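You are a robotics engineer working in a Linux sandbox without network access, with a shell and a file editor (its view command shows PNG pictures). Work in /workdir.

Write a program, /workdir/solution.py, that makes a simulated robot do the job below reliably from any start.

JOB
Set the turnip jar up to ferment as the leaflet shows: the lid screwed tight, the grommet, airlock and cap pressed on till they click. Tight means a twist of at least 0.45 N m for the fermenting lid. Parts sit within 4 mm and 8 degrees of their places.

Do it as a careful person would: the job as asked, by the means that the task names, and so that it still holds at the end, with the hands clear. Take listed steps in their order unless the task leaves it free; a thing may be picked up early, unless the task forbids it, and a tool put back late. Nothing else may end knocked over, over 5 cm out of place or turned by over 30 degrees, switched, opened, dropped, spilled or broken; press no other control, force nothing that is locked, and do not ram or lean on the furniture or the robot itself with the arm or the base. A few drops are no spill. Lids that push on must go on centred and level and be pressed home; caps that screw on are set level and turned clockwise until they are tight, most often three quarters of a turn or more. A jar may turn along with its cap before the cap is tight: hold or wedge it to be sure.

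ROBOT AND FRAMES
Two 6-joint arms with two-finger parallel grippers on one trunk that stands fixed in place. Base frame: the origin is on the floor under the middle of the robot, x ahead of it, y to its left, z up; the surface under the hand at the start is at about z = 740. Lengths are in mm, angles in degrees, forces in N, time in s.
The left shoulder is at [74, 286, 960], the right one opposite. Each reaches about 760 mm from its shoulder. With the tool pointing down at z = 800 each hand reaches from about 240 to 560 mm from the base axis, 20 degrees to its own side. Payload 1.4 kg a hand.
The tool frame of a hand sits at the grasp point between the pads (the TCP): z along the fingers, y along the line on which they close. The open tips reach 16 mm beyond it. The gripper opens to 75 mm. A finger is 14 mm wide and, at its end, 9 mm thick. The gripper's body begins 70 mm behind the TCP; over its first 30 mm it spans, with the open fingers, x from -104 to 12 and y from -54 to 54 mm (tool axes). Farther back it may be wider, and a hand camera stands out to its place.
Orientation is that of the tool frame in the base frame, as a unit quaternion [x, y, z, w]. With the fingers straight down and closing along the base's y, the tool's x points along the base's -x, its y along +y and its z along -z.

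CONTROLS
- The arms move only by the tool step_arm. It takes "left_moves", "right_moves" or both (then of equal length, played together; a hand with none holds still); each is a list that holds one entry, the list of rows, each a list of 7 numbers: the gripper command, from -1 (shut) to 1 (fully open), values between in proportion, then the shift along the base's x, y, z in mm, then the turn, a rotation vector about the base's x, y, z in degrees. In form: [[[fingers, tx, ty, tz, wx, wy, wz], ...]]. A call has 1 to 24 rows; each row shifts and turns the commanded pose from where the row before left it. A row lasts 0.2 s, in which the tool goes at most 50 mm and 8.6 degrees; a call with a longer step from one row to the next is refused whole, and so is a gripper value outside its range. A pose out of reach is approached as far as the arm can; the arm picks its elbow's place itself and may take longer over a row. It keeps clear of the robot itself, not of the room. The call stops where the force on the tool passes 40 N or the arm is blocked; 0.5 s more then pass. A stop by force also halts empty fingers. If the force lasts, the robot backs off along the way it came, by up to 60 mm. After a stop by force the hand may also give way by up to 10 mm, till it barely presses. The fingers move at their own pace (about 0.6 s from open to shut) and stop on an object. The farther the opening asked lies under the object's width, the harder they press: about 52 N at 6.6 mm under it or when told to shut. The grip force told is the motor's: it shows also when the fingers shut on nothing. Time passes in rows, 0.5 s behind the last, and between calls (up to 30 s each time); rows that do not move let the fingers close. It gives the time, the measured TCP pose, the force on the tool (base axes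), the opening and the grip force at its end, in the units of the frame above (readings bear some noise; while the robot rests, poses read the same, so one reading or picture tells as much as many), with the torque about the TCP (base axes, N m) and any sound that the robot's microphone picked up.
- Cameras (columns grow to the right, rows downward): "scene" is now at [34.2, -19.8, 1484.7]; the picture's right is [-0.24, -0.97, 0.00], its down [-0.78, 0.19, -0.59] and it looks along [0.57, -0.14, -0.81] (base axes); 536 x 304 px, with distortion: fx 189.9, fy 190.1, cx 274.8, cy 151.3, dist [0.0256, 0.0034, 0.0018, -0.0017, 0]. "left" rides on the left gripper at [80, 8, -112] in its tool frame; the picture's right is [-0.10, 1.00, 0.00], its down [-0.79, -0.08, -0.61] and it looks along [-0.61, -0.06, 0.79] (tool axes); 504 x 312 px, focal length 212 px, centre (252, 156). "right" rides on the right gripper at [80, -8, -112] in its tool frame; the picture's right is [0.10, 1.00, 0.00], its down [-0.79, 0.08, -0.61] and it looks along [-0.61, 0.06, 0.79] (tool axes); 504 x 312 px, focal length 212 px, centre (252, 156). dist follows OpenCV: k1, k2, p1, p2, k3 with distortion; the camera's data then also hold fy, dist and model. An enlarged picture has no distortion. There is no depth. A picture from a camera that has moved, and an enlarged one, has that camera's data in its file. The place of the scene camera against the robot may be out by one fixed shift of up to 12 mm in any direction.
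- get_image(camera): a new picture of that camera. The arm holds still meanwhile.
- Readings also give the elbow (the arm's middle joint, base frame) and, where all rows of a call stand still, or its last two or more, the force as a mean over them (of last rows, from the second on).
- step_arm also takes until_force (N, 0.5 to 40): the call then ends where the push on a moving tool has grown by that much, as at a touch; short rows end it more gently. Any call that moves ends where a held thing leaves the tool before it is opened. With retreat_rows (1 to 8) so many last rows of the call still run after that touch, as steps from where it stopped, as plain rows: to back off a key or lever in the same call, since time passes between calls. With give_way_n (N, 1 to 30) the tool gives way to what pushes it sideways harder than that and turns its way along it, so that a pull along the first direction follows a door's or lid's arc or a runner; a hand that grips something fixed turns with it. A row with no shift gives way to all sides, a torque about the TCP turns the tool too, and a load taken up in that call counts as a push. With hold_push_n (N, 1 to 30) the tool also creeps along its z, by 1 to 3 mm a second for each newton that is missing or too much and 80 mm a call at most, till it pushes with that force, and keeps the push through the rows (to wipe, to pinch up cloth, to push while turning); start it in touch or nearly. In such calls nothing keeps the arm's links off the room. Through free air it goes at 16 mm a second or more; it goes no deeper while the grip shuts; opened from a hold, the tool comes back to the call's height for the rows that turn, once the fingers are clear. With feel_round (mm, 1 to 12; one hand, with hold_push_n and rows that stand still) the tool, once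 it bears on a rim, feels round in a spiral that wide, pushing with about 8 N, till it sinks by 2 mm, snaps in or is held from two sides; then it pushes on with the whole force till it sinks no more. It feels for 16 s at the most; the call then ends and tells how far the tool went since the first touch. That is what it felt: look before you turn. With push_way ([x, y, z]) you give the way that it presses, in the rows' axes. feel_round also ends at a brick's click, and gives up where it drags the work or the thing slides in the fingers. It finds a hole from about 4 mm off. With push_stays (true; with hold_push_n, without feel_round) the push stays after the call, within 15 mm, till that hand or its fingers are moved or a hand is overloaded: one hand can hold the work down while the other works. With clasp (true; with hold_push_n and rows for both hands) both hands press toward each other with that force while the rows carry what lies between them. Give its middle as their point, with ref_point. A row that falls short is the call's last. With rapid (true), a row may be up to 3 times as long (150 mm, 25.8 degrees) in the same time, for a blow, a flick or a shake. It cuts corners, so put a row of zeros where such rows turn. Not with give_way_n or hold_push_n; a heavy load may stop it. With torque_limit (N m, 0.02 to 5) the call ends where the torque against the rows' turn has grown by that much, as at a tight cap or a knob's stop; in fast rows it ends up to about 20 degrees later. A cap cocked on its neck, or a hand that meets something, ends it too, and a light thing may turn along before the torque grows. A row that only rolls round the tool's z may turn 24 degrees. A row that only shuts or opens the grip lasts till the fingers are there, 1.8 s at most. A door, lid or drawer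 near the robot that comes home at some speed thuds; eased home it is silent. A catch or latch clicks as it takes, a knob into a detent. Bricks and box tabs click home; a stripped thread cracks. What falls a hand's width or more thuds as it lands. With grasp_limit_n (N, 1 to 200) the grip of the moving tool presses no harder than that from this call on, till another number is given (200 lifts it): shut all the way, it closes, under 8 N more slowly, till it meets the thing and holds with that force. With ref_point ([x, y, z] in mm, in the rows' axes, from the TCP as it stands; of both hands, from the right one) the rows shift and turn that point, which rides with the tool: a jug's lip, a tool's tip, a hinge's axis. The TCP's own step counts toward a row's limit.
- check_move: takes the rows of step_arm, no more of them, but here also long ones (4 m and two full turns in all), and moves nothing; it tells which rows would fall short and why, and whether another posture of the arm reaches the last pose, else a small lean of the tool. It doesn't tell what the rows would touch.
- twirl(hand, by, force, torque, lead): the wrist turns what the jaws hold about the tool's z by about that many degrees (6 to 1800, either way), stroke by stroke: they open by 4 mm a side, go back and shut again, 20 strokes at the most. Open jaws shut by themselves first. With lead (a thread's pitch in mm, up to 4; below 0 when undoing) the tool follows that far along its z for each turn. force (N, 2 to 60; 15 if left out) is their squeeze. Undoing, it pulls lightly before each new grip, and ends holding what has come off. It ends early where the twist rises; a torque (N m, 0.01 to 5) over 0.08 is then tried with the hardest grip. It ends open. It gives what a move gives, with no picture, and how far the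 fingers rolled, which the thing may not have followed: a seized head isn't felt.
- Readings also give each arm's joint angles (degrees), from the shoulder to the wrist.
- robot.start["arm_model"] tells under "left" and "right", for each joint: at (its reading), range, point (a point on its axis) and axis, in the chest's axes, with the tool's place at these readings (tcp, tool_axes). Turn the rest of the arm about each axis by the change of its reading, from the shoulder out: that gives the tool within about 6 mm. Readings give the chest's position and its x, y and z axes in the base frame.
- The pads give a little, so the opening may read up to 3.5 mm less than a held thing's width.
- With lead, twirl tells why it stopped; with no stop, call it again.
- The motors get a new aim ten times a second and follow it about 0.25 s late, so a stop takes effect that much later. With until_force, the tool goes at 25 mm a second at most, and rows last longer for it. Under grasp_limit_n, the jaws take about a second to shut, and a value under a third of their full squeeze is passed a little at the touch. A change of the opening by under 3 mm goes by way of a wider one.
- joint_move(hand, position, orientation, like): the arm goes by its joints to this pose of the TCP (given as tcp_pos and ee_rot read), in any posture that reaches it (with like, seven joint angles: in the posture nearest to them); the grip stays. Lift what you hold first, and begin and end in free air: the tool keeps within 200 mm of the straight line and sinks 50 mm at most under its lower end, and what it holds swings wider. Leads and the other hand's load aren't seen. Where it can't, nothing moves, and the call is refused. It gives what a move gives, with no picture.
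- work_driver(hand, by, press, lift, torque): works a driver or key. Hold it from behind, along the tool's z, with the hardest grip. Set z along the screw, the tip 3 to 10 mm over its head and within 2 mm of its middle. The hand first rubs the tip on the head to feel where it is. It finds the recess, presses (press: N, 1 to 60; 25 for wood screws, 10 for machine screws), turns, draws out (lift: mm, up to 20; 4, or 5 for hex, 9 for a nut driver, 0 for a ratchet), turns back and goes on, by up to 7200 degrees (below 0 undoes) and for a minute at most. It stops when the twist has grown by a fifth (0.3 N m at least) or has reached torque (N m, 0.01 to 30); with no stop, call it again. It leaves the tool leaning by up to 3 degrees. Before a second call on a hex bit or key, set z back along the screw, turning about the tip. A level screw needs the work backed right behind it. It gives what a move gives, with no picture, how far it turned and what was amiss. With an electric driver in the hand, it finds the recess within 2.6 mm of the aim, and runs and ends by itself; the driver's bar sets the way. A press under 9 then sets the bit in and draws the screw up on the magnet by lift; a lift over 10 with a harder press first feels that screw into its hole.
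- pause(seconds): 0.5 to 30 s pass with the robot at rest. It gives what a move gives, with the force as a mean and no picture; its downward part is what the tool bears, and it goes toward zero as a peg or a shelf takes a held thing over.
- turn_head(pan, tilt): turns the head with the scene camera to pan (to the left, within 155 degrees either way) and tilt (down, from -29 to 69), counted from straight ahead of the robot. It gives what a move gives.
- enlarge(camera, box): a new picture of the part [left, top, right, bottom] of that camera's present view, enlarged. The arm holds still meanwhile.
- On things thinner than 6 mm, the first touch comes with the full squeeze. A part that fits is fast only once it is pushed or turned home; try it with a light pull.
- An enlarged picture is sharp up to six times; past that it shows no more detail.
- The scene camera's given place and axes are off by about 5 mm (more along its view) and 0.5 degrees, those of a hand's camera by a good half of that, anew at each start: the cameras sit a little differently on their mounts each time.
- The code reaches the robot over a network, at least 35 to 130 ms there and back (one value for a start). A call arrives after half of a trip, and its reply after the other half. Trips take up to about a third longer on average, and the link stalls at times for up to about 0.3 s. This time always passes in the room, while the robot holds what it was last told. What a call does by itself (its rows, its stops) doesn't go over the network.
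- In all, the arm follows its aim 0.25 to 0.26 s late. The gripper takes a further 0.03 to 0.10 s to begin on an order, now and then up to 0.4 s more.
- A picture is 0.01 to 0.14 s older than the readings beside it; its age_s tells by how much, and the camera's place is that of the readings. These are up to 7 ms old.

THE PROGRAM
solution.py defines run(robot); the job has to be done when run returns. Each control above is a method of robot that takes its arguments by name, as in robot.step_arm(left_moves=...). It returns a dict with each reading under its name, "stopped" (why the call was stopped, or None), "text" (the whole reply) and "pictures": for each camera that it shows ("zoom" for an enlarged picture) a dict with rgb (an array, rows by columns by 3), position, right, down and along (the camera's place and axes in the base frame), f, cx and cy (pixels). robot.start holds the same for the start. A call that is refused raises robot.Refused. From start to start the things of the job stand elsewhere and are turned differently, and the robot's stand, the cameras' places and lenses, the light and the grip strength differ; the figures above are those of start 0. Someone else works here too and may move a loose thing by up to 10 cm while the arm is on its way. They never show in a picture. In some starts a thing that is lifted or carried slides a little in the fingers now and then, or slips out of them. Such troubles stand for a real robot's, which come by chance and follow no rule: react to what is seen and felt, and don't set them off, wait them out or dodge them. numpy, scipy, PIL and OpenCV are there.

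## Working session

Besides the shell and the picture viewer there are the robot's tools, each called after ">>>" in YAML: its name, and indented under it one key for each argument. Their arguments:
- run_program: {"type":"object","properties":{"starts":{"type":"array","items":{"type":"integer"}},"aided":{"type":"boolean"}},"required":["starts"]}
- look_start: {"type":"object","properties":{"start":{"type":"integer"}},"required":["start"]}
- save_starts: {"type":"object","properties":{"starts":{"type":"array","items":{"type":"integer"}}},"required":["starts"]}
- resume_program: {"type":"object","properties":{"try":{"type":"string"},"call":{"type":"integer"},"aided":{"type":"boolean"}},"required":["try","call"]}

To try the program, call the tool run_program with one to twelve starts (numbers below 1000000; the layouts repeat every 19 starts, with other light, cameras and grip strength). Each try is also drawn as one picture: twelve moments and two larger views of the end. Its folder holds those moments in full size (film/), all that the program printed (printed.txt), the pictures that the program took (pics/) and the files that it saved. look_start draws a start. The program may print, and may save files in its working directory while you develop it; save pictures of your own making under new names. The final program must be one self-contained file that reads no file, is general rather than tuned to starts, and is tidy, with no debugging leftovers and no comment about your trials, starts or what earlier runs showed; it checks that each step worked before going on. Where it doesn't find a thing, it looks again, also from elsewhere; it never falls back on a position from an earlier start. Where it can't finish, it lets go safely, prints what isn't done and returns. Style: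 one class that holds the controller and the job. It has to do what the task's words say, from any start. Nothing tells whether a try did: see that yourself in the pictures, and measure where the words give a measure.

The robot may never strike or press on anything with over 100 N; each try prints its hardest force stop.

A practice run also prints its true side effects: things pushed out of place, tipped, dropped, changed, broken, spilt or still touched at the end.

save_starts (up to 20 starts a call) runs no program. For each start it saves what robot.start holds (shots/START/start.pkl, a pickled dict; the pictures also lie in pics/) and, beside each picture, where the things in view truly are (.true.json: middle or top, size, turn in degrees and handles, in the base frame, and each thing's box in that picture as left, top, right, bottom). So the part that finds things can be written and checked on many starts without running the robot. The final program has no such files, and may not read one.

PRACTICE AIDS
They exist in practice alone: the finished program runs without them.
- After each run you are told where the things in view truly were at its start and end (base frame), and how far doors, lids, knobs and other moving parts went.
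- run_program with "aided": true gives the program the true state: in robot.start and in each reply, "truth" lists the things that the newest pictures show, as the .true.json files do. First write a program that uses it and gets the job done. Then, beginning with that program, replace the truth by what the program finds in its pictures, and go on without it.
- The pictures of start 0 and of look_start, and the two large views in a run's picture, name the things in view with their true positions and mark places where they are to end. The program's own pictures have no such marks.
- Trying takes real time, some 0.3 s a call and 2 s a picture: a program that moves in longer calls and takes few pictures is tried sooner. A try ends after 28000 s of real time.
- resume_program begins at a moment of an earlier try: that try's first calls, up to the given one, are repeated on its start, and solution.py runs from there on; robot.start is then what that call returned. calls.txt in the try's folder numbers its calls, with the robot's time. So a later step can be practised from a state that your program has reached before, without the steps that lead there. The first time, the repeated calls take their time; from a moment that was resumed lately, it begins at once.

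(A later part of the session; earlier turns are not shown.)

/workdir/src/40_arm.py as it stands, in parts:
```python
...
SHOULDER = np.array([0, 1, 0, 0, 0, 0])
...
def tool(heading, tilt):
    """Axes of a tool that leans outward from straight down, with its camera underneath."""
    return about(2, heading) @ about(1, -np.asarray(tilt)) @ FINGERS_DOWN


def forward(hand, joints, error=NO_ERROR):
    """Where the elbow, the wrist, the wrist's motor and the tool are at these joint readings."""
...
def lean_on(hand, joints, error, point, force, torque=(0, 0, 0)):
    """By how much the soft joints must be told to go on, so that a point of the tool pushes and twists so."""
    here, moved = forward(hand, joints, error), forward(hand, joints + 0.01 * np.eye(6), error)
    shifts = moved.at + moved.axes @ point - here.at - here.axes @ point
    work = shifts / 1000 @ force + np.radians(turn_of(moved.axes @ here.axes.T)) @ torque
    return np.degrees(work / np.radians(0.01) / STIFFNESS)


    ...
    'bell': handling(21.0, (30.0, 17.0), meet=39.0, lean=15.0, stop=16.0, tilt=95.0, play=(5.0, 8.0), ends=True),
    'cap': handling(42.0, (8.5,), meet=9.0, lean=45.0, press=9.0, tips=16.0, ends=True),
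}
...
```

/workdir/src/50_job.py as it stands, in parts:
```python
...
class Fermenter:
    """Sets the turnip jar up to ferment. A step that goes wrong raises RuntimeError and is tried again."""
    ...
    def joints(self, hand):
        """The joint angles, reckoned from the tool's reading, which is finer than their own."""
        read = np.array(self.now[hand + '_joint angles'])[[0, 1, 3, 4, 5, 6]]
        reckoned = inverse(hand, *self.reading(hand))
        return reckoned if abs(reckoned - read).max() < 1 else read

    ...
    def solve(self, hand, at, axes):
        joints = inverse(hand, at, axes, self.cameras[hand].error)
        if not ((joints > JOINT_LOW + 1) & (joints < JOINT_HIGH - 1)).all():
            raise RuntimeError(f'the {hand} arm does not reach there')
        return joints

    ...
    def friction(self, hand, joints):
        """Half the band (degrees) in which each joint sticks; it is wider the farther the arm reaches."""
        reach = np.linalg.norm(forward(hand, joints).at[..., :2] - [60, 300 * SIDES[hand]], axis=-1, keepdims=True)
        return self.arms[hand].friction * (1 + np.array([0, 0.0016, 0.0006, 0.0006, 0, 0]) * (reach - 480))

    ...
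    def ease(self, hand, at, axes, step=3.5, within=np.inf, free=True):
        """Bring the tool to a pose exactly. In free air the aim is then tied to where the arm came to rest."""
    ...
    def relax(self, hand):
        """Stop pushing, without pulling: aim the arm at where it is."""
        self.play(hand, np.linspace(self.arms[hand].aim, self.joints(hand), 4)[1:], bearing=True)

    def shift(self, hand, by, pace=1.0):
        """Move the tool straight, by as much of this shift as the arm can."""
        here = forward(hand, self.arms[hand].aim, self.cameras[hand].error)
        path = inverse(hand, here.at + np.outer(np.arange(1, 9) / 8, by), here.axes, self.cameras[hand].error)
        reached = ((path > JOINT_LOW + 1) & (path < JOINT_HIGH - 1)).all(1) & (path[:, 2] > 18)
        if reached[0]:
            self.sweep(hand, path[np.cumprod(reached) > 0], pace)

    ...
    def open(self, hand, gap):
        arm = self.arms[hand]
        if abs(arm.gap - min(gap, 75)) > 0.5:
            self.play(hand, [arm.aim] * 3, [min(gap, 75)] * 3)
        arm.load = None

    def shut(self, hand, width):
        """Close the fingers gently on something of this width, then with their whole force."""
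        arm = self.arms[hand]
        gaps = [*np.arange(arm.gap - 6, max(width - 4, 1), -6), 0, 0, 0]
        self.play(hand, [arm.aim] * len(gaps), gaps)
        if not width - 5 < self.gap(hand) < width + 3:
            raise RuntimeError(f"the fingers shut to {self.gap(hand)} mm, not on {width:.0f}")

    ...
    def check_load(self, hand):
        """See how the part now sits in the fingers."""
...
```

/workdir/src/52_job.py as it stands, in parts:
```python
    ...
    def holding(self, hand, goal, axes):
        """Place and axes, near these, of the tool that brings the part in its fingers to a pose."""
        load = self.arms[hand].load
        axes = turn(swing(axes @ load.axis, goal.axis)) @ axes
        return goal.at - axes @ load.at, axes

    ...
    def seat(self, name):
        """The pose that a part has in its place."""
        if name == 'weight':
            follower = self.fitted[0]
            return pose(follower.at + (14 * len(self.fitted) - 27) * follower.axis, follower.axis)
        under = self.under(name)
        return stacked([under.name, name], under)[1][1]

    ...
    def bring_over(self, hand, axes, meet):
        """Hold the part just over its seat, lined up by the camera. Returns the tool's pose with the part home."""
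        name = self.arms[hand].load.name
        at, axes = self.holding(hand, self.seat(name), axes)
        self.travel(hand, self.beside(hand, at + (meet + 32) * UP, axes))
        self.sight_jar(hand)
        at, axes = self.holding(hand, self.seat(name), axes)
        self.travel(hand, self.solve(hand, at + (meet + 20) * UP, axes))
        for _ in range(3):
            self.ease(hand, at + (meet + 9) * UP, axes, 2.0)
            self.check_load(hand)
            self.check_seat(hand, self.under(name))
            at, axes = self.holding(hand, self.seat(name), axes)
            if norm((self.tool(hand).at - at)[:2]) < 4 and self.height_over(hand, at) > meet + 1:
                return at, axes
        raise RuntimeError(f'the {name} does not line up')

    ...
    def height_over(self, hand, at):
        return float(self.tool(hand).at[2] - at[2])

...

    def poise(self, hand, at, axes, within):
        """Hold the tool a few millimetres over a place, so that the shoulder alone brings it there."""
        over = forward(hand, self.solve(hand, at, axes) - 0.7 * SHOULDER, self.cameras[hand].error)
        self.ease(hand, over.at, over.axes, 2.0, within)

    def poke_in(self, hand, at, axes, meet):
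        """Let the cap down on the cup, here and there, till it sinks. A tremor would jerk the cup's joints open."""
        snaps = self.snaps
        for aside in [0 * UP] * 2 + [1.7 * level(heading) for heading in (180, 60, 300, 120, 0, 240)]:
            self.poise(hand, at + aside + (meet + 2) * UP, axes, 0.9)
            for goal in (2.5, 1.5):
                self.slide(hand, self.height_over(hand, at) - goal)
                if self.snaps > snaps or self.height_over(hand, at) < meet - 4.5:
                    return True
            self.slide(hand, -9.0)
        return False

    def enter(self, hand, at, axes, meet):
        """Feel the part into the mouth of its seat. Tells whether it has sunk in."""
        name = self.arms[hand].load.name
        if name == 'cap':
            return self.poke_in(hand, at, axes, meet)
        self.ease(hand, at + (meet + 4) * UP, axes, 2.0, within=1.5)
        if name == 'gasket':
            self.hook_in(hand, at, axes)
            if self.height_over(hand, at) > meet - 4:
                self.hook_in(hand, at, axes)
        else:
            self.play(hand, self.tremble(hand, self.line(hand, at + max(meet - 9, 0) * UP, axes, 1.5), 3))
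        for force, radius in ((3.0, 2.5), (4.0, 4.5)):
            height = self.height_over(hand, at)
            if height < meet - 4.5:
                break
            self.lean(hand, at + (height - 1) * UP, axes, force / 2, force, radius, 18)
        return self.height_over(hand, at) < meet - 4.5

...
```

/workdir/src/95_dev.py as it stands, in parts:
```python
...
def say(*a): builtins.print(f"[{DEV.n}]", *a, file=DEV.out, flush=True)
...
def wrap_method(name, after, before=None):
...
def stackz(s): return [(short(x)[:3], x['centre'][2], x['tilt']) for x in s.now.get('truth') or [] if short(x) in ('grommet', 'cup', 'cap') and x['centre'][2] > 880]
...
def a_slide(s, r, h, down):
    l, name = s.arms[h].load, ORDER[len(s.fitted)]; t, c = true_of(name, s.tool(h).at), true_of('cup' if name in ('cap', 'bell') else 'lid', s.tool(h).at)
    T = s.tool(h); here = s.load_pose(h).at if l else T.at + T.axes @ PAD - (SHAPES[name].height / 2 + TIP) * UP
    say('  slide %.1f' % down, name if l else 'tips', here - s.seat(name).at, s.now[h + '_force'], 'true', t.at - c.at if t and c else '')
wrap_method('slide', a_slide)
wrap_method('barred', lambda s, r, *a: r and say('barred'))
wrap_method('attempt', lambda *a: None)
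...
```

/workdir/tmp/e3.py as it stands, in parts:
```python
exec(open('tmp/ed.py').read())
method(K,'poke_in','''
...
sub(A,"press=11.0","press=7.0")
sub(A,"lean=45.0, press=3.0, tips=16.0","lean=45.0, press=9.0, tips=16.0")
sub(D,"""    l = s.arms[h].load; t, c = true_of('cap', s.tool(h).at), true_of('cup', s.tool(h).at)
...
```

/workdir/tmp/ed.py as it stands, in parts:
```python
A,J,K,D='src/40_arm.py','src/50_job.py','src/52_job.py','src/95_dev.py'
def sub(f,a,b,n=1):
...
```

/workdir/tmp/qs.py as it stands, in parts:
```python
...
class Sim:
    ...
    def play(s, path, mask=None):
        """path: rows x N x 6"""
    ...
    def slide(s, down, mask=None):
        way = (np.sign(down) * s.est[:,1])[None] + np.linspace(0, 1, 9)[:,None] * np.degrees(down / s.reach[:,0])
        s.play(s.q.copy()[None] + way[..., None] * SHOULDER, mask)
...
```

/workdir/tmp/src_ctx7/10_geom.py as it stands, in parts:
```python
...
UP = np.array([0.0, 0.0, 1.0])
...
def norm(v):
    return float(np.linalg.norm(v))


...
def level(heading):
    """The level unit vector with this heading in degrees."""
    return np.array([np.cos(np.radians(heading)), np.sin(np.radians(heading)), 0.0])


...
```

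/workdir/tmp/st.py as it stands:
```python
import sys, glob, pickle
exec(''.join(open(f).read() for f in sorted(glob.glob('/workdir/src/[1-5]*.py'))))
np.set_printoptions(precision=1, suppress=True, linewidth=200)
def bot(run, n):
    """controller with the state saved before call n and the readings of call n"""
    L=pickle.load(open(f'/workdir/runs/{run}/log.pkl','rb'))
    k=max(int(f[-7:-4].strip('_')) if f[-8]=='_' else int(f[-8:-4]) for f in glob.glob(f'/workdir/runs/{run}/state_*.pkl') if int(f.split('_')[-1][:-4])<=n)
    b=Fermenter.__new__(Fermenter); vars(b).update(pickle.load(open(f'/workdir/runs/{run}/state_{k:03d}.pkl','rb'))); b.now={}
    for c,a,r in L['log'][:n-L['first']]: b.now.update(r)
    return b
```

```bash
cd /workdir && cat tmp/ed.py && python - <<'E'
exec(open('tmp/ed.py').read())
s=open('src/52_job.py').read()
a=s.index("    def poise(self"); b=s.index("    def enter(self")
s=s[:a]+'''    def poise(self, hand, at, axes, within):
        """Hold the tool a centimetre over a place, so that the shoulder alone brings it there."""
        over = forward(hand, self.solve(hand, at, axes) - 1.3 * SHOULDER, self.cameras[hand].error)
        for _ in range(3):
            self.ease(hand, over.at, over.axes, 2.0)
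            if norm((self.tool(hand).at - over.at)[:2]) < within:
                break

    def stir(self, hand, force):
        """Push sideways with the part that is held, twice all round, while the shoulder keeps it bearing."""
        arm, posture, shares = self.arms[hand], self.joints(hand), np.arange(1, 25) / 24
        leans = np.array([lean_on(hand, posture, self.cameras[hand].error, arm.load.at, way) for way in np.eye(3)[:2]])
        leans *= (force + self.friction(hand, posture) / np.hypot(*leans)) * [1, 0, 0, 1, 1, 0]
        ways = [min(4 * share, 1, 8 * (1 - share)) * level(720 * share)[:2] for share in shares]
        self.play(hand, arm.aim + ways @ leans, bearing=True)

    def stir_in(self, hand, at, axes, meet):
        """Let the cap down on the cup and stir it till it sinks. A tremor would jerk the cup's joints open."""
        for _ in range(3):
            self.poise(hand, at + (meet + 1) * UP, axes, 1.0)
            for force in (0.0, 1.0, 1.5, 1.5):
                if force:
                    self.stir(hand, force)
                if self.height_over(hand, at) > 4:
                    self.slide(hand, self.height_over(hand, at) - 2)
                if self.height_over(hand, at) < 4 or self.snaps > self.placed.snaps:
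                    return True
            self.relax(hand)
            self.shift(hand, 18 * UP, 0.2)
        return False

'''+s[b:]
s=s.replace("return self.poke_in(hand, at, axes, meet)","return self.stir_in(hand, at, axes, meet)")
s=s.replace("self.ease(hand, at + (meet + 9) * UP, axes, 2.0)","self.ease(hand, at + (meet + 11) * UP, axes, 2.0)")
open('src/52_job.py','w').write(s)
s=open('src/40_arm.py').read()
s=s.replace("press=9.0, tips=16.0","press=3.0, tips=16.0")
open('src/40_arm.py','w').write(s)
s=open('src/95_dev.py').read()
s=s.replace("wrap_method('slide', a_slide)","wrap_method('slide', a_slide)\nwrap_method('stir', lambda s, r, h, f: a_slide(s, r, h, 100 + f))")
open('src/95_dev.py','w').write(s)
E
cat > tmp/xs.py <<'E'
_stir_in = Fermenter.stir_in
def stir_in(self, hand, at, axes, meet):
    if not getattr(self, 'poked', 0):
        self.poked = 1
        for k, (r, h) in enumerate([(0, 0), (1.5, 0), (1.5, 180), (1.5, 90), (1.5, 270), (0, 0), (2.5, 45), (2.5, 225), (2.5, 135), (2.5, 315), (0, 0), (1, 0), (1, 180), (0, 0)]):
            say('X trial', k, r, h)
            ok = _stir_in(self, hand, at + r * level(h), axes, meet)
            say('X result', ok, stackz(self))
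            if self.snaps > self.placed.snaps: return True
            if ok:
                self.relax(hand); self.slide(hand, -14.0); self.shift(hand, 8 * UP, 0.2)
        say('X release trials')
        for k in range(3):
            self.poise(hand, at + (meet + 1) * UP, axes, 1.0)
            self.slide(hand, self.height_over(hand, at) - 4)
            self.relax(hand)
            load = self.arms[hand].load
            self.open(hand, 50); say('X released', stackz(self))
            self.shut(hand, 42); self.arms[hand].load = load; say('X regripped', stackz(self))
            self.relax(hand); self.slide(hand, -14.0); self.shift(hand, 12 * UP, 0.2)
            self.check_load(hand)
            at, axes = self.holding(hand, self.seat('cap'), axes)
    say('X real')
    return _stir_in(self, hand, at, axes, meet)
Fermenter.stir_in = stir_in
E
./build.sh resume runs/046_start63/state_313.pkl tmp/xs.py
```

```text
A,J,K,D='src/40_arm.py','src/50_job.py','src/52_job.py','src/95_dev.py'
def sub(f,a,b,n=1):
    s=open(f).read(); assert s.count(a)==n,(f,a[:60],s.count(a)); open(f,'w').write(s.replace(a,b))
def method(f,name,new):
    s=open(f).read(); a=s.index(f'    def {name}('); import re
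    m=re.compile(r'\n(?=    def |    # ---|\ndef )').search(s,a+10); b=m.start()+1 if m else len(s)
    open(f,'w').write(s[:a]+new.strip('\n')+'\n\n'+s[b:] if s[b:b+1]!='\n' else s[:a]+new.strip('\n')+'\n\n'+s[b:])
2454 solution.py
```

>>> resume_program:
  try: "046_start63"
  call: 313
  aided: true

```text
start 63: the program ran to its end; ended at 1650 s after 408 calls; force stops 0; side effects: none; picture: runs/047_start63/film.png
truly, at the start (base frame, mm): turnip jar middle [407.0, 32.0, 815.0], turned -81.0 degrees; pickle follower middle [366.0, 247.0, 772.0], turned -155.0 degrees; stoneware weight middle [507.0, 360.0, 755.0], turned -103.0 degrees; stoneware weight middle [309.0, 343.0, 747.0], turned 90.0 degrees; jar gasket middle [548.0, 224.0, 761.0], turned -88.0 degrees; airlock bell middle [319.0, -250.0, 757.0], turned 129.0 degrees; fermenting lid middle [567.0, -146.0, 766.0], turned -5.0 degrees; lid grommet middle [381.0, -104.0, 758.0], turned -91.0 degrees; airlock cup middle [607.0, -283.0, 782.0], turned -83.0 degrees; airlock cap middle [448.0, -335.0, 752.0], turned -151.0 degrees; grey fermenting board middle [482.0, -197.0, 754.0], turned -87.0 degrees; white fermenting board middle [491.0, 277.0, 748.0], turned -88.0 degrees
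truly, at the end (base frame, mm): turnip jar middle [405.0, 36.0, 815.0], turned -93.0 degrees; pickle follower middle [403.0, 16.0, 862.0], turned 164.0 degrees; stoneware weight middle [404.0, 16.0, 849.0], turned -155.0 degrees; stoneware weight middle [404.0, 16.0, 863.0], turned 79.0 degrees; jar gasket middle [404.0, 15.0, 888.0], turned -134.0 degrees; airlock bell middle [403.0, 14.0, 952.0], turned 54.0 degrees; fermenting lid middle [404.0, 15.0, 895.0], turned -172.0 degrees; lid grommet middle [404.0, 15.0, 913.0], turned -162.0 degrees; airlock cup middle [404.0, 15.0, 940.0], turned -105.0 degrees; airlock cap middle [404.0, 15.0, 973.0], turned -3.0 degrees; white fermenting board middle [491.0, 277.0, 748.0], turned -88.0 degrees; grey fermenting board middle [482.0, -197.0, 754.0], turned -87.0 degrees
635:right arm does not reach there | 646:right arm does not reach jar | 721:Not done: a joint of airlock, which has sprung open
```

```bash
cd /workdir; awk '/--- step 8/{f=1} f' runs/047_start63/dev.txt | cut -c1-170 | sed 's/  */ /g' | head -150; grep HEARD runs/047_start63/dev.txt
```

```text
[425] --- step 8 cap 873s cpu18
[431] inspect cap sc0.93/1.00 [ 446.1 -347.6 748.5] T13.2 err[ -1.9 -12.6 -3.5] T13 y-151
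[431] pick cap hd-90 right L2 a0 r0 tilt25 cost-0.7 to hd40 
[435] inspect cap sc0.94/1.00 [ 445.9 -348.2 748.8] T13.3 err[ -2.1 -13.2 -3.2] T13 y-151
[438] grasp cap gap 42.0 [-2.2 -0. -3. ] [0.3, 0.0, -0.2]
[440] load sc0.91/0.65 n1 gap 42.0 [ 0. -0.4 4.5] phi25 [ 443.5 -348.3 794.8] T17.2 err[ -2.5 -13.3 -2.2] T17 y-152
[440] onward right L2 a0 r0 tilt25 cost3.1 to hd40 
[443] sight lid sc0.88/0.87 [402.3 8.1 896.2] T0.6 err[-1.7 -6.9 1.2] T0 y-172
[446] load sc0.90/0.68 n1 gap 42.0 [0.9 0.9 4.1] phi26 [401.3 7.9 989.8] T0.7 err[-0.7 -7.1 0.8] T0 y-24
[447] refit cup sc0.76/0.75 [402.5 8.1 940.9] T2.2 err[-1.5 -6.9 0.9] T0 y-43 
[447] X trial 0 0 0
[450] slide 19.7 cap [ 1.2 -0.5 6.4] [-4.4, -2.5, 0.0] true [-1. 0. 40.]
[451] slide 101.0 cap [ 2.4 -0.6 0.4] [-2.5, -2.0, -0.4] true [ 0. -1. 34.]
[451] X result True [('gro', 914.0, 0), ('cup', 940.0, 0), ('cap', 974.0, 1)]
[453] slide -14.0 cap [ 2.1 -0.1 9.1] [1.2, -0.1, -2.9] true [ 0. -1. 41.]
[454] X trial 1 1.5 0
[457] slide 18.8 cap [1.1 0. 6.2] [-1.2, -2.1, 1.1] true [ 0. -1. 40.]
[458] slide 101.0 cap [ 1.7 -0.2 1.3] [-0.9, -0.4, 0.6] true [ 0. -1. 35.]
[458] X result True [('gro', 914.0, 0), ('cup', 940.0, 0), ('cap', 975.0, 1)]
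[460] slide -14.0 cap [ 2. -0.9 11.9] [1.0, 0.8, -1.6] true [ 0. -1. 44.]
[461] X trial 2 1.5 180
[463] slide 26.6 cap [0.5 0.8 6.3] [-2.2, -1.4, -0.1] true [-1. 0. 40.]
[464] slide 101.0 cap [0.5 0.7 6. ] [1.6, 0.4, 2.8] true [-1. -1. 39.]
[465] slide 4.0 cap [0.9 0.3 5.8] [-1.6, -2.4, 1.3] true [-1. -1. 39.]
[466] slide 101.5 cap [0.9 0.3 5.3] [-0.5, -1.8, 0.7] true [ 0. -1. 38.]
[467] slide 3.3 cap [ 1.4 -0.1 5.2] [-2.3, -1.7, 0.9] true [ 0. -1. 38.]
[468] slide 101.5 cap [ 1.4 -0.2 3.7] [-1.8, -0.2, 0.0] true [ 0. -1. 37.]
[468] X result True [('gro', 914.0, 0), ('cup', 940.0, 0), ('cap', 977.0, 2)]
[470] slide -14.0 cap [ 1. -0.6 17.3] [2.4, 2.0, -1.1] true [-1. -1. 50.]
[471] X trial 3 1.5 90
[475] HEARD pop [-4.3, -4.2, 3.0]
[475] slide 18.9 cap [ 2.4 4.2 16. ] [-4.3, -4.2, 3.0] true [-1. 4. 50.]
[476] slide 101.0 cap [7.3 7. 8.3] [-3.5, -3.0, -0.7] true [ 6. 7. 42.]
[477] slide 6.3 cap [8.7 7.3 8.3] [-5.2, -3.3, 0.6] true [ 7. 7. 42.]
[478] slide 101.5 cap [9.5 8.5 8.2] [-4.9, -3.1, 1.8] true [ 8. 8. 42.]
[479] slide 6.2 cap [10.1 8.3 8.4] [-5.4, -3.4, 0.7] true [ 8. 8. 42.]
[480] slide 101.5 cap [10.4 10.5 8.3] [-1.9, 0.0, 2.3] true [ 9. 10. 42.]
[481] slide 6.2 cap [10.7 10.4 8.3] [-3.4, -2.8, 2.8] true [ 9. 10. 42.]
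[486] slide 17.4 cap [-1.2 1.2 16.3] [-4.3, -3.0, 3.5] true [-3. 1. 50.]
[487] slide 101.0 cap [ 4.9 3. 15.8] [-2.8, -2.6, 3.7] true [ 1. 2. 49.]
[488] slide 13.8 cap [ 5.3 3.4 16. ] [-3.3, -1.9, 3.2] true [ 1. 2. 49.]
[489] slide 101.5 cap [10.2 5.1 9.5] [1.4, 1.9, 3.1] true [10. 6. 42.]
[490] slide 7.5 cap [11.8 6.1 9.9] [-1.0, -1.6, 1.5] true [11. 6. 42.]
[491] slide 101.5 cap [12.9 7.2 8.9] [-0.9, 0.1, 3.1] true [11. 7. 42.]
[492] slide 6.9 cap [13.5 7.1 9. ] [-1.1, -2.3, 1.5] true [12. 8. 42.]
[496] slide 16.6 cap [ 0.2 1.3 16.1] [-3.2, -3.6, 4.0] true [-2. 1. 50.]
[497] slide 101.0 cap [ 4.9 3. 15.8] [-5.9, -4.6, 2.7] true [ 2. 2. 48.]
[498] slide 13.8 cap [ 5.7 3.6 15.8] [-1.0, -0.3, 4.3] true [ 1. 2. 49.]
[499] slide 101.5 cap [7.7 6.4 8.4] [-1.9, -2.0, 2.4] true [ 6. 8. 42.]
[500] slide 6.3 cap [7.6 7.2 8.5] [-2.4, -0.5, 2.0] true [ 6. 7. 42.]
[501] slide 101.5 cap [12.5 11.8 8.7] [-3.5, -2.8, 0.8] true [11. 11. 42.]
[502] slide 6.6 cap [12.7 12.3 8.8] [-3.0, -2.2, 1.0] true [11. 12. 42.]
[504] X result False [('gro', 913.0, 0), ('cup', 940.0, 0), ('cap', 1000.0, 5)]
[504] X trial 4 1.5 270
[506] slide 16.8 cap [-0.4 -1.3 7.6] [-1.3, -0.2, 2.4] true [-3. -1. 41.]
[507] slide 101.0 cap [-0.4 -2.4 2.6] [-2.2, -1.5, -0.1] true [-1. -2. 34.]
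[507] X result True [('gro', 915.0, 3), ('cup', 942.0, 3), ('cap', 976.0, 1)]
[509] slide -14.0 cap [-0.8 -2.9 15.9] [3.0, 1.6, 1.2] true [-2. -2. 46.]
[510] X trial 5 0 0
[513] slide 19.6 cap [0.3 1. 7.7] [-2.0, 0.1, 2.0] true [-1. 1. 40.]
[514] slide 101.0 cap [-0.5 -0.4 2.2] [0.6, 0.3, 2.2] true [-1. 0. 33.]
[514] X result True [('gro', 915.0, 2), ('cup', 942.0, 2), ('cap', 975.0, 1)]
[516] slide -14.0 cap [ 0.2 -1.5 12.8] [-0.6, 0.0, -1.2] true [-2. -2. 44.]
[517] X trial 6 2.5 45
[520] slide 18.5 cap [2. 2. 8.9] [-2.8, -1.3, 2.0] true [ 0. 2. 41.]
[521] slide 101.0 cap [0.5 0.3 1.6] [-3.0, -1.8, -0.9] true [-1. 0. 34.]
[521] X result True [('gro', 915.0, 1), ('cup', 941.0, 1), ('cap', 975.0, 1)]
[523] slide -14.0 cap [ 0.8 -0.1 13.6] [2.3, 1.4, -1.6] true [-1. -1. 45.]
[524] X trial 7 2.5 225
[527] slide 22.2 cap [-0.3 -0.4 8.7] [-0.9, -1.9, 2.5] true [-2. -1. 41.]
[528] slide 101.0 cap [ 1.3 -0.2 1.3] [-0.2, -0.6, 1.3] true [ 0. 0. 34.]
[528] X result True [('gro', 915.0, 1), ('cup', 941.0, 1), ('cap', 975.0, 1)]
[530] slide -14.0 cap [ 0.7 -0.1 12.5] [3.3, 2.5, -0.6] true [-1. -1. 44.]
[531] X trial 8 2.5 135
[533] slide 31.5 cap [ 2.3 4.4 16.5] [-3.2, -3.5, 3.0] true [-1. 3. 49.]
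[534] slide 101.0 cap [ 5.2 5. 15.7] [-0.7, -1.5, 4.9] true [ 2. 4. 48.]
[535] slide 13.7 cap [ 5.7 5.1 15.8] [-1.0, -1.2, 3.7] true [ 2. 4. 48.]
[536] slide 101.5 cap [10.7 9.2 8.6] [-1.7, -0.2, 1.1] true [ 9. 9. 42.]
[537] slide 6.6 cap [11.2 9. 8.6] [-1.2, -2.5, 2.6] true [ 9. 9. 42.]
[538] slide 101.5 cap [14.4 13.2 8.8] [0.3, 1.0, 3.1] true [13. 12. 42.]
[539] slide 6.8 cap [14.7 13.3 8.8] [-1.3, -1.0, 2.8] true [13. 13. 42.]
[544] slide 16.0 cap [-1.6 1.6 16.5] [-4.2, -3.7, 2.5] true [-4. 2. 50.]
[545] slide 101.0 cap [ 1.8 2.9 16.3] [-2.4, -2.6, 3.2] true [-1. 3. 49.]
[546] slide 14.3 cap [ 2.9 2.5 16.1] [-4.6, -3.4, 1.8] true [-1. 3. 49.]
[547] slide 101.5 cap [7.1 4.7 8.9] [-0.8, -1.5, 2.0] true [ 7. 5. 41.]
[548] slide 6.9 cap [8.1 4.5 9.2] [-3.9, -2.9, 2.0] true [ 8. 6. 41.]
[549] slide 101.5 cap [10.1 4.3 9. ] [-2.6, -1.6, 0.6] true [10. 4. 41.]
[550] slide 7.0 cap [11.4 4.3 9.6] [-3.5, -1.2, 2.1] true [10. 5. 42.]
[554] slide 17.8 cap [ 0.3 2.7 16.6] [-3.1, -2.4, 3.7] true [-3. 1. 49.]
[555] slide 101.0 cap [ 4.6 3.9 15.9] [-4.2, -3.7, 2.0] true [ 1. 3. 48.]
[556] slide 13.8 cap [ 5.4 4.7 15.8] [-3.5, -3.4, 1.8] true [ 1. 3. 48.]
[557] slide 101.5 cap [11.6 6.5 8.8] [1.4, 0.8, 3.6] true [10. 6. 42.]
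[558] slide 6.8 cap [12.9 6.9 8.7] [-3.8, -2.7, 0.9] true [11. 7. 42.]
[559] slide 101.5 cap [13.4 9.4 8.6] [-1.2, -0.8, 2.5] true [12. 9. 42.]
[560] slide 6.6 cap [13.4 9.8 8.6] [-3.8, -2.6, 0.7] true [12. 9. 42.]
[562] X result False [('gro', 913.0, 0), ('cup', 940.0, 0), ('cap', 1000.0, 4)]
[562] X trial 9 2.5 315
[565] slide 16.2 cap [ 1.9 -2.2 6.6] [-2.4, -2.8, -1.0] true [-1. -2. 40.]
[566] slide 101.0 cap [ 0.3 -3.6 5.4] [-0.5, -0.5, 1.5] true [-1. -1. 37.]
[567] slide 3.4 cap [ 0.3 -3.5 5.3] [-1.0, -1.1, 0.1] true [-1. -1. 37.]
[568] slide 101.5 cap [ 0.3 -4.5 4. ] [-3.2, -2.8, -0.9] true [-1. -3. 35.]
[569] slide 2.1 cap [ 0.1 -4.3 4. ] [-0.9, -0.7, 0.0] true [-1. -3. 35.]
[570] slide 101.5 cap [-0.1 -4.6 4. ] [-1.5, -0.1, -0.8] true [-1. -3. 35.]
[571] slide 2.1 cap [ 0.4 -4.9 3.9] [-3.2, -3.5, -1.2] true [-1. -3. 35.]
[571] X result True [('gro', 915.0, 4), ('cup', 942.0, 4), ('cap', 977.0, 3)]
[573] slide -14.0 cap [ 0.1 -5.7 17.7] [1.9, 2.0, -2.4] true [-2. -5. 49.]
[574] X trial 10 0 0
[578] slide 18.8 cap [0.2 0.7 7.3] [-1.8, -0.8, 1.3] true [-1. 0. 40.]
[579] slide 101.0 cap [ 1.4 -0.1 1.7] [-1.8, -0.8, 0.9] true [ 0. -1. 34.]
[579] X result True [('gro', 915.0, 0), ('cup', 941.0, 0), ('cap', 975.0, 2)]
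[581] slide -14.0 cap [ 1.1 -0. 10.9] [0.5, 0.2, -1.3] true [ 0. -1. 42.]
[582] X trial 11 1 0
[585] slide 19.4 cap [1.7 0. 7.8] [0.7, 0.2, 3.6] true [-1. 0. 40.]
[586] slide 101.0 cap [ 1.8 -2.1 2.2] [0.0, -0.5, 1.9] true [ 0. -1. 34.]
[586] X result True [('gro', 915.0, 2), ('cup', 942.0, 2), ('cap', 976.0, 2)]
[588] slide -14.0 cap [ 2.7 -4. 15.7] [3.9, 3.8, 1.1] true [ 0. -3. 47.]
[589] X trial 12 1 180
[592] slide 19.9 cap [0.1 0.5 8.2] [-0.8, 0.1, 1.9] true [-1. 0. 40.]
[593] slide 101.0 cap [ 0.8 -1. 2. ] [-1.2, -1.1, 1.1] true [ 0. -1. 34.]
[593] X result True [('gro', 915.0, 2), ('cup', 941.0, 2), ('cap', 975.0, 2)]
[595] slide -14.0 cap [ 0.5 -1.8 15.7] [3.1, 2.6, 0.7] true [-2. -2. 47.]
[596] X trial 13 0 0
[600] slide 16.9 cap [ 2.9 3. 16.6] [-3.6, -3.5, 2.5] true [ 0. 1. 49.]
[601] slide 101.0 cap [4.9 3.8 8.7] [-1.5, -1.7, 1.5] true [ 3. 5. 42.]
[602] slide 6.7 cap [5. 4.2 8.7] [-2.7, -2.4, 0.3] true [ 3. 5. 42.]
[603] slide 101.5 cap [7.5 5.5 8.9] [-0.7, -0.8, 2.6] true [ 5. 7. 42.]
[604] slide 6.9 cap [7.6 6.2 8.9] [-3.1, -1.9, 1.6] true [ 6. 7. 42.]
[605] slide 101.5 cap [10.6 7.9 9.1] [-2.6, -1.1, 2.4] true [ 9. 8. 42.]
[606] slide 7.0 cap [10.9 8. 9. ] [-2.7, -2.1, 1.7] true [ 8. 8. 42.]
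[610] slide 16.4 cap [0.8 0.6 6.7] [-2.0, -1.1, 1.0] true [-1. 0. 40.]
[611] slide 101.0 cap [-0.2 -0.7 2.5] [-3.5, -3.3, -1.4] true [-1. -1. 34.]
[611] X result True [('gro', 915.0, 2), ('cup', 942.0, 2), ('cap', 976.0, 2)]
[613] slide -14.0 cap [-0.6 -1. 14.8] [1.3, 0.4, -1.9] true [-2. -2. 46.]
[614] X release trials
[617] slide 16.7 cap [0.8 0.2 7.9] [-4.9, -2.0, -0.2] true [-1. 0. 40.]
[619] X released [('gro', 915.0, 0), ('cup', 941.0, 0), ('cap', 975.0, 0)]
[620] X regripped [('gro', 915.0, 1), ('cup', 941.0, 1), ('cap', 975.0, 0)]
[622] slide -14.0 cap [ 0.1 0.3 15.7] [3.1, 2.9, 0.2] true [-1. 0. 46.]
[624] load sc0.89/0.67 n1 gap 41.5 [0.4 0.9 5.4] phi26 [ 402.6 7.1 1003.3] T2.4 err[ 0.6 -7.9 1.3] T2 y-24
[628] slide 15.7 cap [-0.1 -0.2 8.6] [0.8, 0.7, 3.0] true [-3. -1. 41.]
[630] X released [('gro', 915.0, 0), ('cup', 941.0, 0), ('cap', 978.0, 19)]
[631] X regripped [('gro', 915.0, 1), ('cup', 941.0, 1), ('cap', 978.0, 19)]
[633] slide -14.0 cap [-1. -0.1 20.9] [3.5, 2.4, 0.3] true [-4. -1. 48.]
[635] load sc0.91/0.76 n6 gap 41.7 [3.7 1. 8.2] phi10 [ 399.6 6.7 1007.6] T20.8 err[-0.4 -7.3 0.6] T21 y-27
[635] RAISE enter RuntimeError('the right arm does not reach there') sc0.58/0.86
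[635] >> Trouble: the right arm does not reach there
[637] --- step 8 cap 1484s cpu24
[646] survey jar [402.3 8.1 814.3] 86 True
[646] onward right L2 a0 r0 tilt25 cost7.9 to hd80 
[646] RAISE step RuntimeError('the right arm does not reach the jar') sc0.46/0.67
[352] HEARD snap [0.8, 0.2, 4.9]
[393] HEARD snap [-1.2, -1.5, 3.7]
[475] HEARD pop [-4.3, -4.2, 3.0]
[713] HEARD snap [2.0, -2.2, 1.3]
```

```bash
cd /workdir && cat tmp/tl.py; python tmp/tl.py 047_start63 470 477 grommet,cup,cap; python tmp/tl.py 046_start60 507 513 grommet,cup,cap; python tmp/tl.py 046_start63 452 458 grommet,cup,cap
```

```text
"""tl.py RUN a b names: timeline of calls with tool poses and true places"""
exec(open('tmp/st.py').read())
run,a,b=sys.argv[1],int(sys.argv[2]),int(sys.argv[3]); names=sys.argv[4].split(',')
P=pickle.load(open(f'runs/{run}/log.pkl','rb')); L=P['log']; B=bot(run,a)
for n in range(a,b+1):
    c,k,r=L[n-1-P['first']]; B.now.update(r)
    t=[]
    for x in r.get('truth') or []:
        nm=x['name'].split()[-1]
        if nm in names: t.append(f"{nm[:3]}{np.array(x['centre'])+(21.5*level(x['yaw']) if nm=='jar' else 0)}T{x['tilt']}y{x['yaw']:.0f}")
    if c=='step_arm':
        h='left' if 'left_moves' in k else 'right'; T=B.tool(h)
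        print(n,h[0],len(k[h+'_moves'][0]),T.at,'hd%.0f t%.0f'%(heading_of(T.axes[:,2]-T.axes[:,0]),angle(T.axes[:,2],-UP)),'g',B.gap(h),np.array(r[h+'_force']),r.get('heard') or '',*t)
    elif len(sys.argv)>5: print(n,c,*t)
470 r 9 [403.3   4.8 994.3] hd43 t30 g 41.6 [ 2.4  2.  -1.1]  gro[404.  15. 914.]T0y-101 cup[404.  15. 940.]T0y-43 cap[403.  14. 990.]T3y-24
471 r 7 [ 402.7    3.5 1001.2] hd43 t30 g 41.6 [ 0.9  1.1 -1.1]  gro[404.  15. 914.]T0y-101 cup[404.  15. 940.]T0y-43 cap[402.  13. 996.]T3y-24
472 r 12 [ 401.6    5.5 1009.6] hd43 t32 g 41.6 [ 0.2  0.1 -0.4]  gro[404.  15. 914.]T0y-101 cup[404.  15. 940.]T0y-43 cap[ 402.   14. 1005.]T5y-24
473 r 16 [ 400.7    7.2 1000.5] hd43 t31 g 41.6 [0.6 0.5 1. ]  gro[404.  15. 914.]T0y-101 cup[404.  15. 940.]T0y-43 cap[400.  17. 996.]T4y-24
474 r 11 [402.2   7.9 997.9] hd43 t31 g 41.6 [-1.9 -0.5 -1.2]  gro[404.  15. 914.]T0y-101 cup[404.  15. 940.]T0y-43 cap[402.  18. 994.]T4y-24
475 r 9 [404.6   9.6 992.9] hd43 t30 g 41.6 [-4.3 -4.2  3. ] pop gro[404.  15. 914.]T1y-101 cup[405.  15. 940.]T1y-43 cap[404.  19. 990.]T3y-24
476 r 24 [409.6  12.4 985.3] hd43 t30 g 41.6 [-3.5 -3.  -0.7]  gro[404.  15. 914.]T1y-100 cup[404.  14. 940.]T1y-42 cap[410.  21. 982.]T3y-24
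477 r 9 [410.9  12.7 985.3] hd43 t31 g 41.6 [-5.2 -3.3  0.6]  gro[404.  15. 913.]T0y-100 cup[404.  15. 940.]T0y-42 cap[411.  22. 982.]T4y-24
507 r 9 [481.1  22.5 989.6] hd40 t37 g 41.0 [-1.8 -1.   1.7]  gro[477.  23. 914.]T0y72 cup[477.  23. 940.]T0y177 cap[477.  22. 980.]T1y-34
508 r 9 [481.2  22.6 989.5] hd40 t37 g 41.0 [-2.5 -2.   0.2]  gro[477.  23. 914.]T0y72 cup[477.  23. 940.]T0y177 cap[477.  22. 979.]T1y-34
509 r 9 [480.6  22.9 995.4] hd40 t38 g 41.0 [ 1.3  1.8 -1.2]  gro[477.  23. 914.]T0y72 cup[477.  23. 940.]T0y177 cap[477.  22. 984.]T2y-34
510 r 17 [479.2  23.9 999.7] hd40 t38 g 41.0 [2.3 1.9 0.9]  gro[477.  23. 914.]T0y72 cup[477.  23. 940.]T0y177 cap[476.  23. 989.]T2y-34
511 r 9 [478.8  23.7 990.7] hd40 t37 g 41.0 [-2.1 -2.   0.1] pop gro[477.  23. 914.]T1y72 cup[477.  24. 940.]T1y177 cap[475.  22. 981.]T1y-34
512 r 9 [479.3  23.9 990.5] hd40 t37 g 41.0 [-1.7 -1.   1.9]  gro[477.  23. 914.]T1y72 cup[477.  24. 940.]T1y177 cap[476.  23. 980.]T1y-34
513 r 9 [479.4  23.3 998.6] hd40 t38 g 41.0 [ 1.2  2.  -1.1]  gro[477.  23. 913.]T0y72 cup[477.  23. 940.]T0y177 cap[475.  23. 987.]T2y-34
452 r 9 [400.    3.8 990.4] hd39 t28 g 41.2 [-0.5 -0.6  0.9]  gro[405.  14. 914.]T0y-103 cup[405.  14. 940.]T0y-43 cap[403.  13. 980.]T2y-20
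453 r 9 [ 399.5    3.3 1002.4] hd39 t29 g 41.2 [2.9 2.3 1.2]  gro[405.  14. 914.]T0y-103 cup[405.  14. 940.]T0y-43 cap[402.  13. 991.]T3y-20
454 r 15 [397.2   2.  999.1] hd39 t29 g 41.2 [-0.7 -0.3  1.1]  gro[405.  14. 914.]T0y-103 cup[405.  14. 940.]T0y-43 cap[400.  12. 988.]T3y-20
455 r 10 [ 398.7    4.  1002.6] hd39 t29 g 41.2 [ 0.1 -0.8 -0.3]  gro[405.  14. 914.]T0y-103 cup[405.  14. 940.]T0y-43 cap[402.  14. 992.]T3y-20
456 r 11 [397.    3.6 997.7] hd39 t29 g 41.2 [ 0.8  1.1 -0.2]  gro[405.  14. 914.]T0y-103 cup[405.  14. 940.]T0y-43 cap[400.  13. 987.]T3y-20
457 r 9 [397.9   3.2 990.8] hd39 t28 g 41.2 [-1.1 -1.6  2.1] pop gro[405.  14. 913.]T0y-103 cup[405.  14. 940.]T0y-43 cap[401.  13. 981.]T2y-20
458 r 9 [398.8   3.  990.8] hd39 t28 g 41.2 [-4.1 -4.   2. ]  gro[405.  14. 914.]T1y-103 cup[405.  14. 940.]T1y-43 cap[401.  13. 981.]T2y-20
```

```bash
cd /workdir && cat tmp/st.py | head -30; grep -l "pop" runs/*/dev.txt | tr '\n' ' '; echo; for f in $(grep -l "HEARD.*pop" runs/*/dev.txt); do echo "== $f"; grep -B2 -A1 "HEARD.*pop" $f | cut -c1-150 | sed 's/  */ /g' | head -9; done
```

```text
import sys, glob, pickle
exec(''.join(open(f).read() for f in sorted(glob.glob('/workdir/src/[1-5]*.py'))))
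np.set_printoptions(precision=1, suppress=True, linewidth=200)
def bot(run, n):
    """controller with the state saved before call n and the readings of call n"""
    L=pickle.load(open(f'/workdir/runs/{run}/log.pkl','rb'))
    k=max(int(f[-7:-4].strip('_')) if f[-8]=='_' else int(f[-8:-4]) for f in glob.glob(f'/workdir/runs/{run}/state_*.pkl') if int(f.split('_')[-1][:-4])<=n)
    b=Fermenter.__new__(Fermenter); vars(b).update(pickle.load(open(f'/workdir/runs/{run}/state_{k:03d}.pkl','rb'))); b.now={}
    for c,a,r in L['log'][:n-L['first']]: b.now.update(r)
    return b
runs/023_start6/dev.txt runs/024_start11/dev.txt runs/024_start13/dev.txt runs/024_start6/dev.txt runs/027_start6/dev.txt runs/031_start9/dev.txt runs/036_start46/dev.txt runs/040_start55/dev.txt runs/043_start37/dev.txt runs/045_start56/dev.txt runs/045_start65/dev.txt runs/046_start57/dev.txt runs/046_start60/dev.txt runs/046_start63/dev.txt runs/047_start63/dev.txt 
== runs/023_start6/dev.txt
[404] refit lid sc0.77/0.67 [410.8 9.5 895.9] T0.7 err[ 0.8 -2.5 0.9] T0 y-165 
[408] enter True [ 0.4 0.1 13.4] 19.0
[409] HEARD snap, pop
[409] lean 3.0 [ 0. 0.3 -0.5] [-1.4, -1.3, 1.5] [410.9 9.8 940.1] T0.2 err[ 0.9 -1.2 0.1] T1 y-43
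== runs/024_start11/dev.txt
[487] refit lid sc0.83/0.68 [454.4 86.3 896.6] T1.3 err[ 0.4 -3.7 1.6] T0 y-87 
[490] enter True [-0.1 -0.2 8.9] 19.0
[492] HEARD snap, pop [0.4, -0.3, 2.8]
[500] STOPPED stopped in row 4 (right hand): the arm was blocked; the commanded pose is now the measured one
--
[565] enter True [0.3 0.6 5.7] 12.0
[570] HEARD snap [3.5, 2.3, 13.2]
[573] HEARD pop [0.1, 0.2, 18.1]
[574] STOPPED stopped in row 4 (right hand): the arm was blocked; the commanded pose is now the measured one
== runs/024_start13/dev.txt
[421] refit lid sc0.87/0.59 [486.5 8.3 895.7] T0.2 err[0.5 1.3 0.7] T0 y95 
[423] enter True [-0.2 -0.2 8. ] 19.0
[425] HEARD snap, pop [2.3, 1.3, 0.8]
[434] press_home True [-0.7 -0.2 -0.1] clicks 1 [('gro', 914.0, 1), ('cup', 940.0, 1)]
--
[549] enter True [-0.6 1.7 5.3] 12.0
[555] HEARD snap [-0.5, 0.7, 11.8]
[556] HEARD pop [3.5, -1.9, 15.9]
[558] STOPPED stopped in row 4 (left hand): the arm was blocked; the commanded pose is now the measured one
== runs/024_start6/dev.txt
[360] refit lid sc0.84/0.70 [415.3 7.2 896.1] T0.7 err[ 0.3 -2.8 1.1] T0 y-160 
[362] enter True [ 0.5 -0.4 11.6] 19.0
[366] HEARD snap, pop [0.5, 0.8, 6.7]
[373] press_home True [ 0.1 -0.6 0.2] clicks 1 [('gro', 914.0, 1), ('cup', 940.0, 1)]
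--
[428] enter True [-0.7 -0.4 4.9] 12.0
[434] HEARD snap [2.1, 1.9, 14.1]
[435] HEARD pop, snap [0.3, 0.1, 14.7]
[436] HEARD pop [2.0, 1.7, 17.9]
== runs/027_start6/dev.txt
[483] HEARD snap [-1.2, -1.0, -0.2]
[484] tips on cap go914 cp940 cp973 [ 0.5 -0.8 3.9] [3.0, 2.1, 4.9] [-0.03, 0.03, -0.02]
[495] HEARD pop [0.6, 0.1, 12.0]
[495] F11 go914 cp940 cp973 [-0. -1.8 1.8] [0.6, 0.1, 12.0] [-0.04, -0.11, 0.0]
[496] HEARD pop [2.4, 0.9, 16.4]
[496] F12 go913 cp940 cp973 [ 0.4 -2.6 1.2] [2.4, 0.9, 16.4] [-0.09, -0.07, -0.01]
--
[520] F5 go914 cp940 cp974 [0.4 0.1 2.8] [-0.5, -1.7, 6.7] [0.0, -0.09, -0.01]
[521] F6 go914 cp940 cp973 [-0.2 0.2 2.4] [-1.9, -1.9, 6.3] [0.01, -0.12, 0.02]
== runs/031_start9/dev.txt
[456] hollow 0.00 end [0. 0. 1.] at 34
[456] inspect bell sc0.93/1.00 [523. 28. 756.7] T0.0 err[ 0. -8. -0.3] T0 y1
[458] HEARD pop, pop [3.7, 0.8, 3.0]
[460] inspect bell sc0.98/1.00 [523.4 28.8 757.2] T0.0 err[ 0.4 -7.2 0.2] T0 y1
== runs/036_start46/dev.txt
[610] load sc0.81/0.69 n1 gap 41.1 [4. 0.5 7.6] phi51 [612.4 0.2 986.7] T2.2 err[ 1.4 -3.8 0.7] T2 y64
[611] refit cup sc0.70/0.78 [613. -1.3 940.1] T1.1 err[ 3. -2.3 0.1] T0 y91 
[614] HEARD pop [-2.2, -1.5, 0.2]
[614] lean 3.0 2.5 [-2.9 -1. -6.1] [-2.2, -1.5, 0.2] [610.5 -2.5 973.3] T2.3 err[ 1.5 -3.5 -0.7] T2 y64
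== runs/040_start55/dev.txt
[527] X f8.0 30.073188185469746 -3.2913407611591707 [('gro', [448.0, -67.0, 919.0], 17), ('cup', [454.0, -62.0, 944.0], 17)] ('jar', 817.0, -122.0)
[528] X f8.5 37.018715164495056 -3.064177772475912 [('gro', [453.0, -64.0, 920.0], 19), ('cup', [459.0, -58.0, 945.0], 19)] ('jar', 817.0, -122.0)
[530] HEARD pop [-2.9, 2.2, -1.0]
[531] X vertical [('gro', [439.0, -75.0, 917.0], 11), ('cup', [443.0, -71.0, 944.0], 11)]
== runs/043_start37/dev.txt
[519] load sc0.91/0.73 n1 gap 40.6 [ 2.5 0.5 10.6] phi55 [414.4 -34.7 984.9] T1.6 err[ 3.4 -5.7 0.9] T2 y-52
[520] refit cup sc0.52/0.88 [414.7 -36.6 938.3] T0.7 err[ 3.7 -4.6 -1.7] T0 y76 
[522] HEARD pop [-2.0, -1.3, 1.4]
[523] lean 1.3 2.5 [-3. -1.3 -5.1] [-1.4, -1.3, -1.1] [411.8 -38.3 976. ] T1.3 err[ 2.8 -4.3 -0. ] T1 y-52
== runs/045_start56/dev.txt
[447] refit lid sc0.84/0.76 [406.8 -30.3 894.1] T1.0 err[ 0.8 -4.3 -0.9] T0 y22 
[449] enter True [-0. -0.2 14.2] 19.0
[459] HEARD snap, pop [3.2, 2.5, 5.7]
[460] press_home cup high14.2 clicks 1 [('gro', 914.0, 0), ('cup', 940.0, 0)]
== runs/045_start65/dev.txt
[709] load sc0.82/0.70 n1 gap 19.7 [ 9.7 0.2 17.2] phi54 [611.7 -42.3 995.7] T4.3 err[ 6.7 -1.3 -0.3] T1 y-15
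[710] refit cup sc0.69/0.81 [610.8 -43.4 939.9] T1.1 err[ 4.8 -1.4 -0.1] T0 y52 
[715] HEARD pop [1.9, 0.6, 0.5]
[717] refit cup sc0.76/0.58 [612.3 -43.4 939. ] T3.4 err[ 6.3 -1.4 -1. ] T0 y51 
== runs/046_start57/dev.txt
[580] slide 16.2 cap [0.5 0.8 6.2] [-3.5, -2.4, 1.1] true [ 1. 1. 40.]
[581] slide 4.7 cap [0.3 1.1 6. ] [3.6, 2.1, 5.9] true [ 1. 1. 40.]
[582] HEARD pop [5.7, 3.1, 1.1]
[582] slide -9.0 cap [-0.4 1.1 15.2] [5.7, 3.1, 1.1] true [ 0. 1. 47.]
== runs/046_start60/dev.txt
[508] slide 5.9 cap [ 1.2 -0.9 7.3] [-2.5, -2.0, 0.2] true [ 0. -1. 39.]
[509] slide -9.0 cap [ 0.7 -0.5 13.2] [1.3, 1.8, -1.2] true [ 0. -1. 44.]
[511] HEARD pop [-2.1, -2.0, 0.1]
[511] slide 15.0 cap [-1.2 0.2 8.5] [-2.1, -2.0, 0.1] true [-2. -2. 41.]
== runs/046_start63/dev.txt
[452] slide 6.2 cap [-0.1 0.4 7.3] [-0.5, -0.6, 0.9] true [-2. -1. 40.]
[453] slide -9.0 cap [-0.4 0.1 19.4] [2.9, 2.3, 1.2] true [-3. -1. 51.]
[457] HEARD pop [-1.1, -1.6, 2.1]
[457] slide 12.1 cap [-2.2 -0.2 7.7] [-1.1, -1.6, 2.1] true [-4. -1. 41.]
== runs/047_start63/dev.txt
[470] slide -14.0 cap [ 1. -0.6 17.3] [2.4, 2.0, -1.1] true [-1. -1. 50.]
[471] X trial 3 1.5 90
[475] HEARD pop [-4.3, -4.2, 3.0]
[475] slide 18.9 cap [ 2.4 4.2 16. ] [-4.3, -4.2, 3.0] true [-1. 4. 50.]
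```

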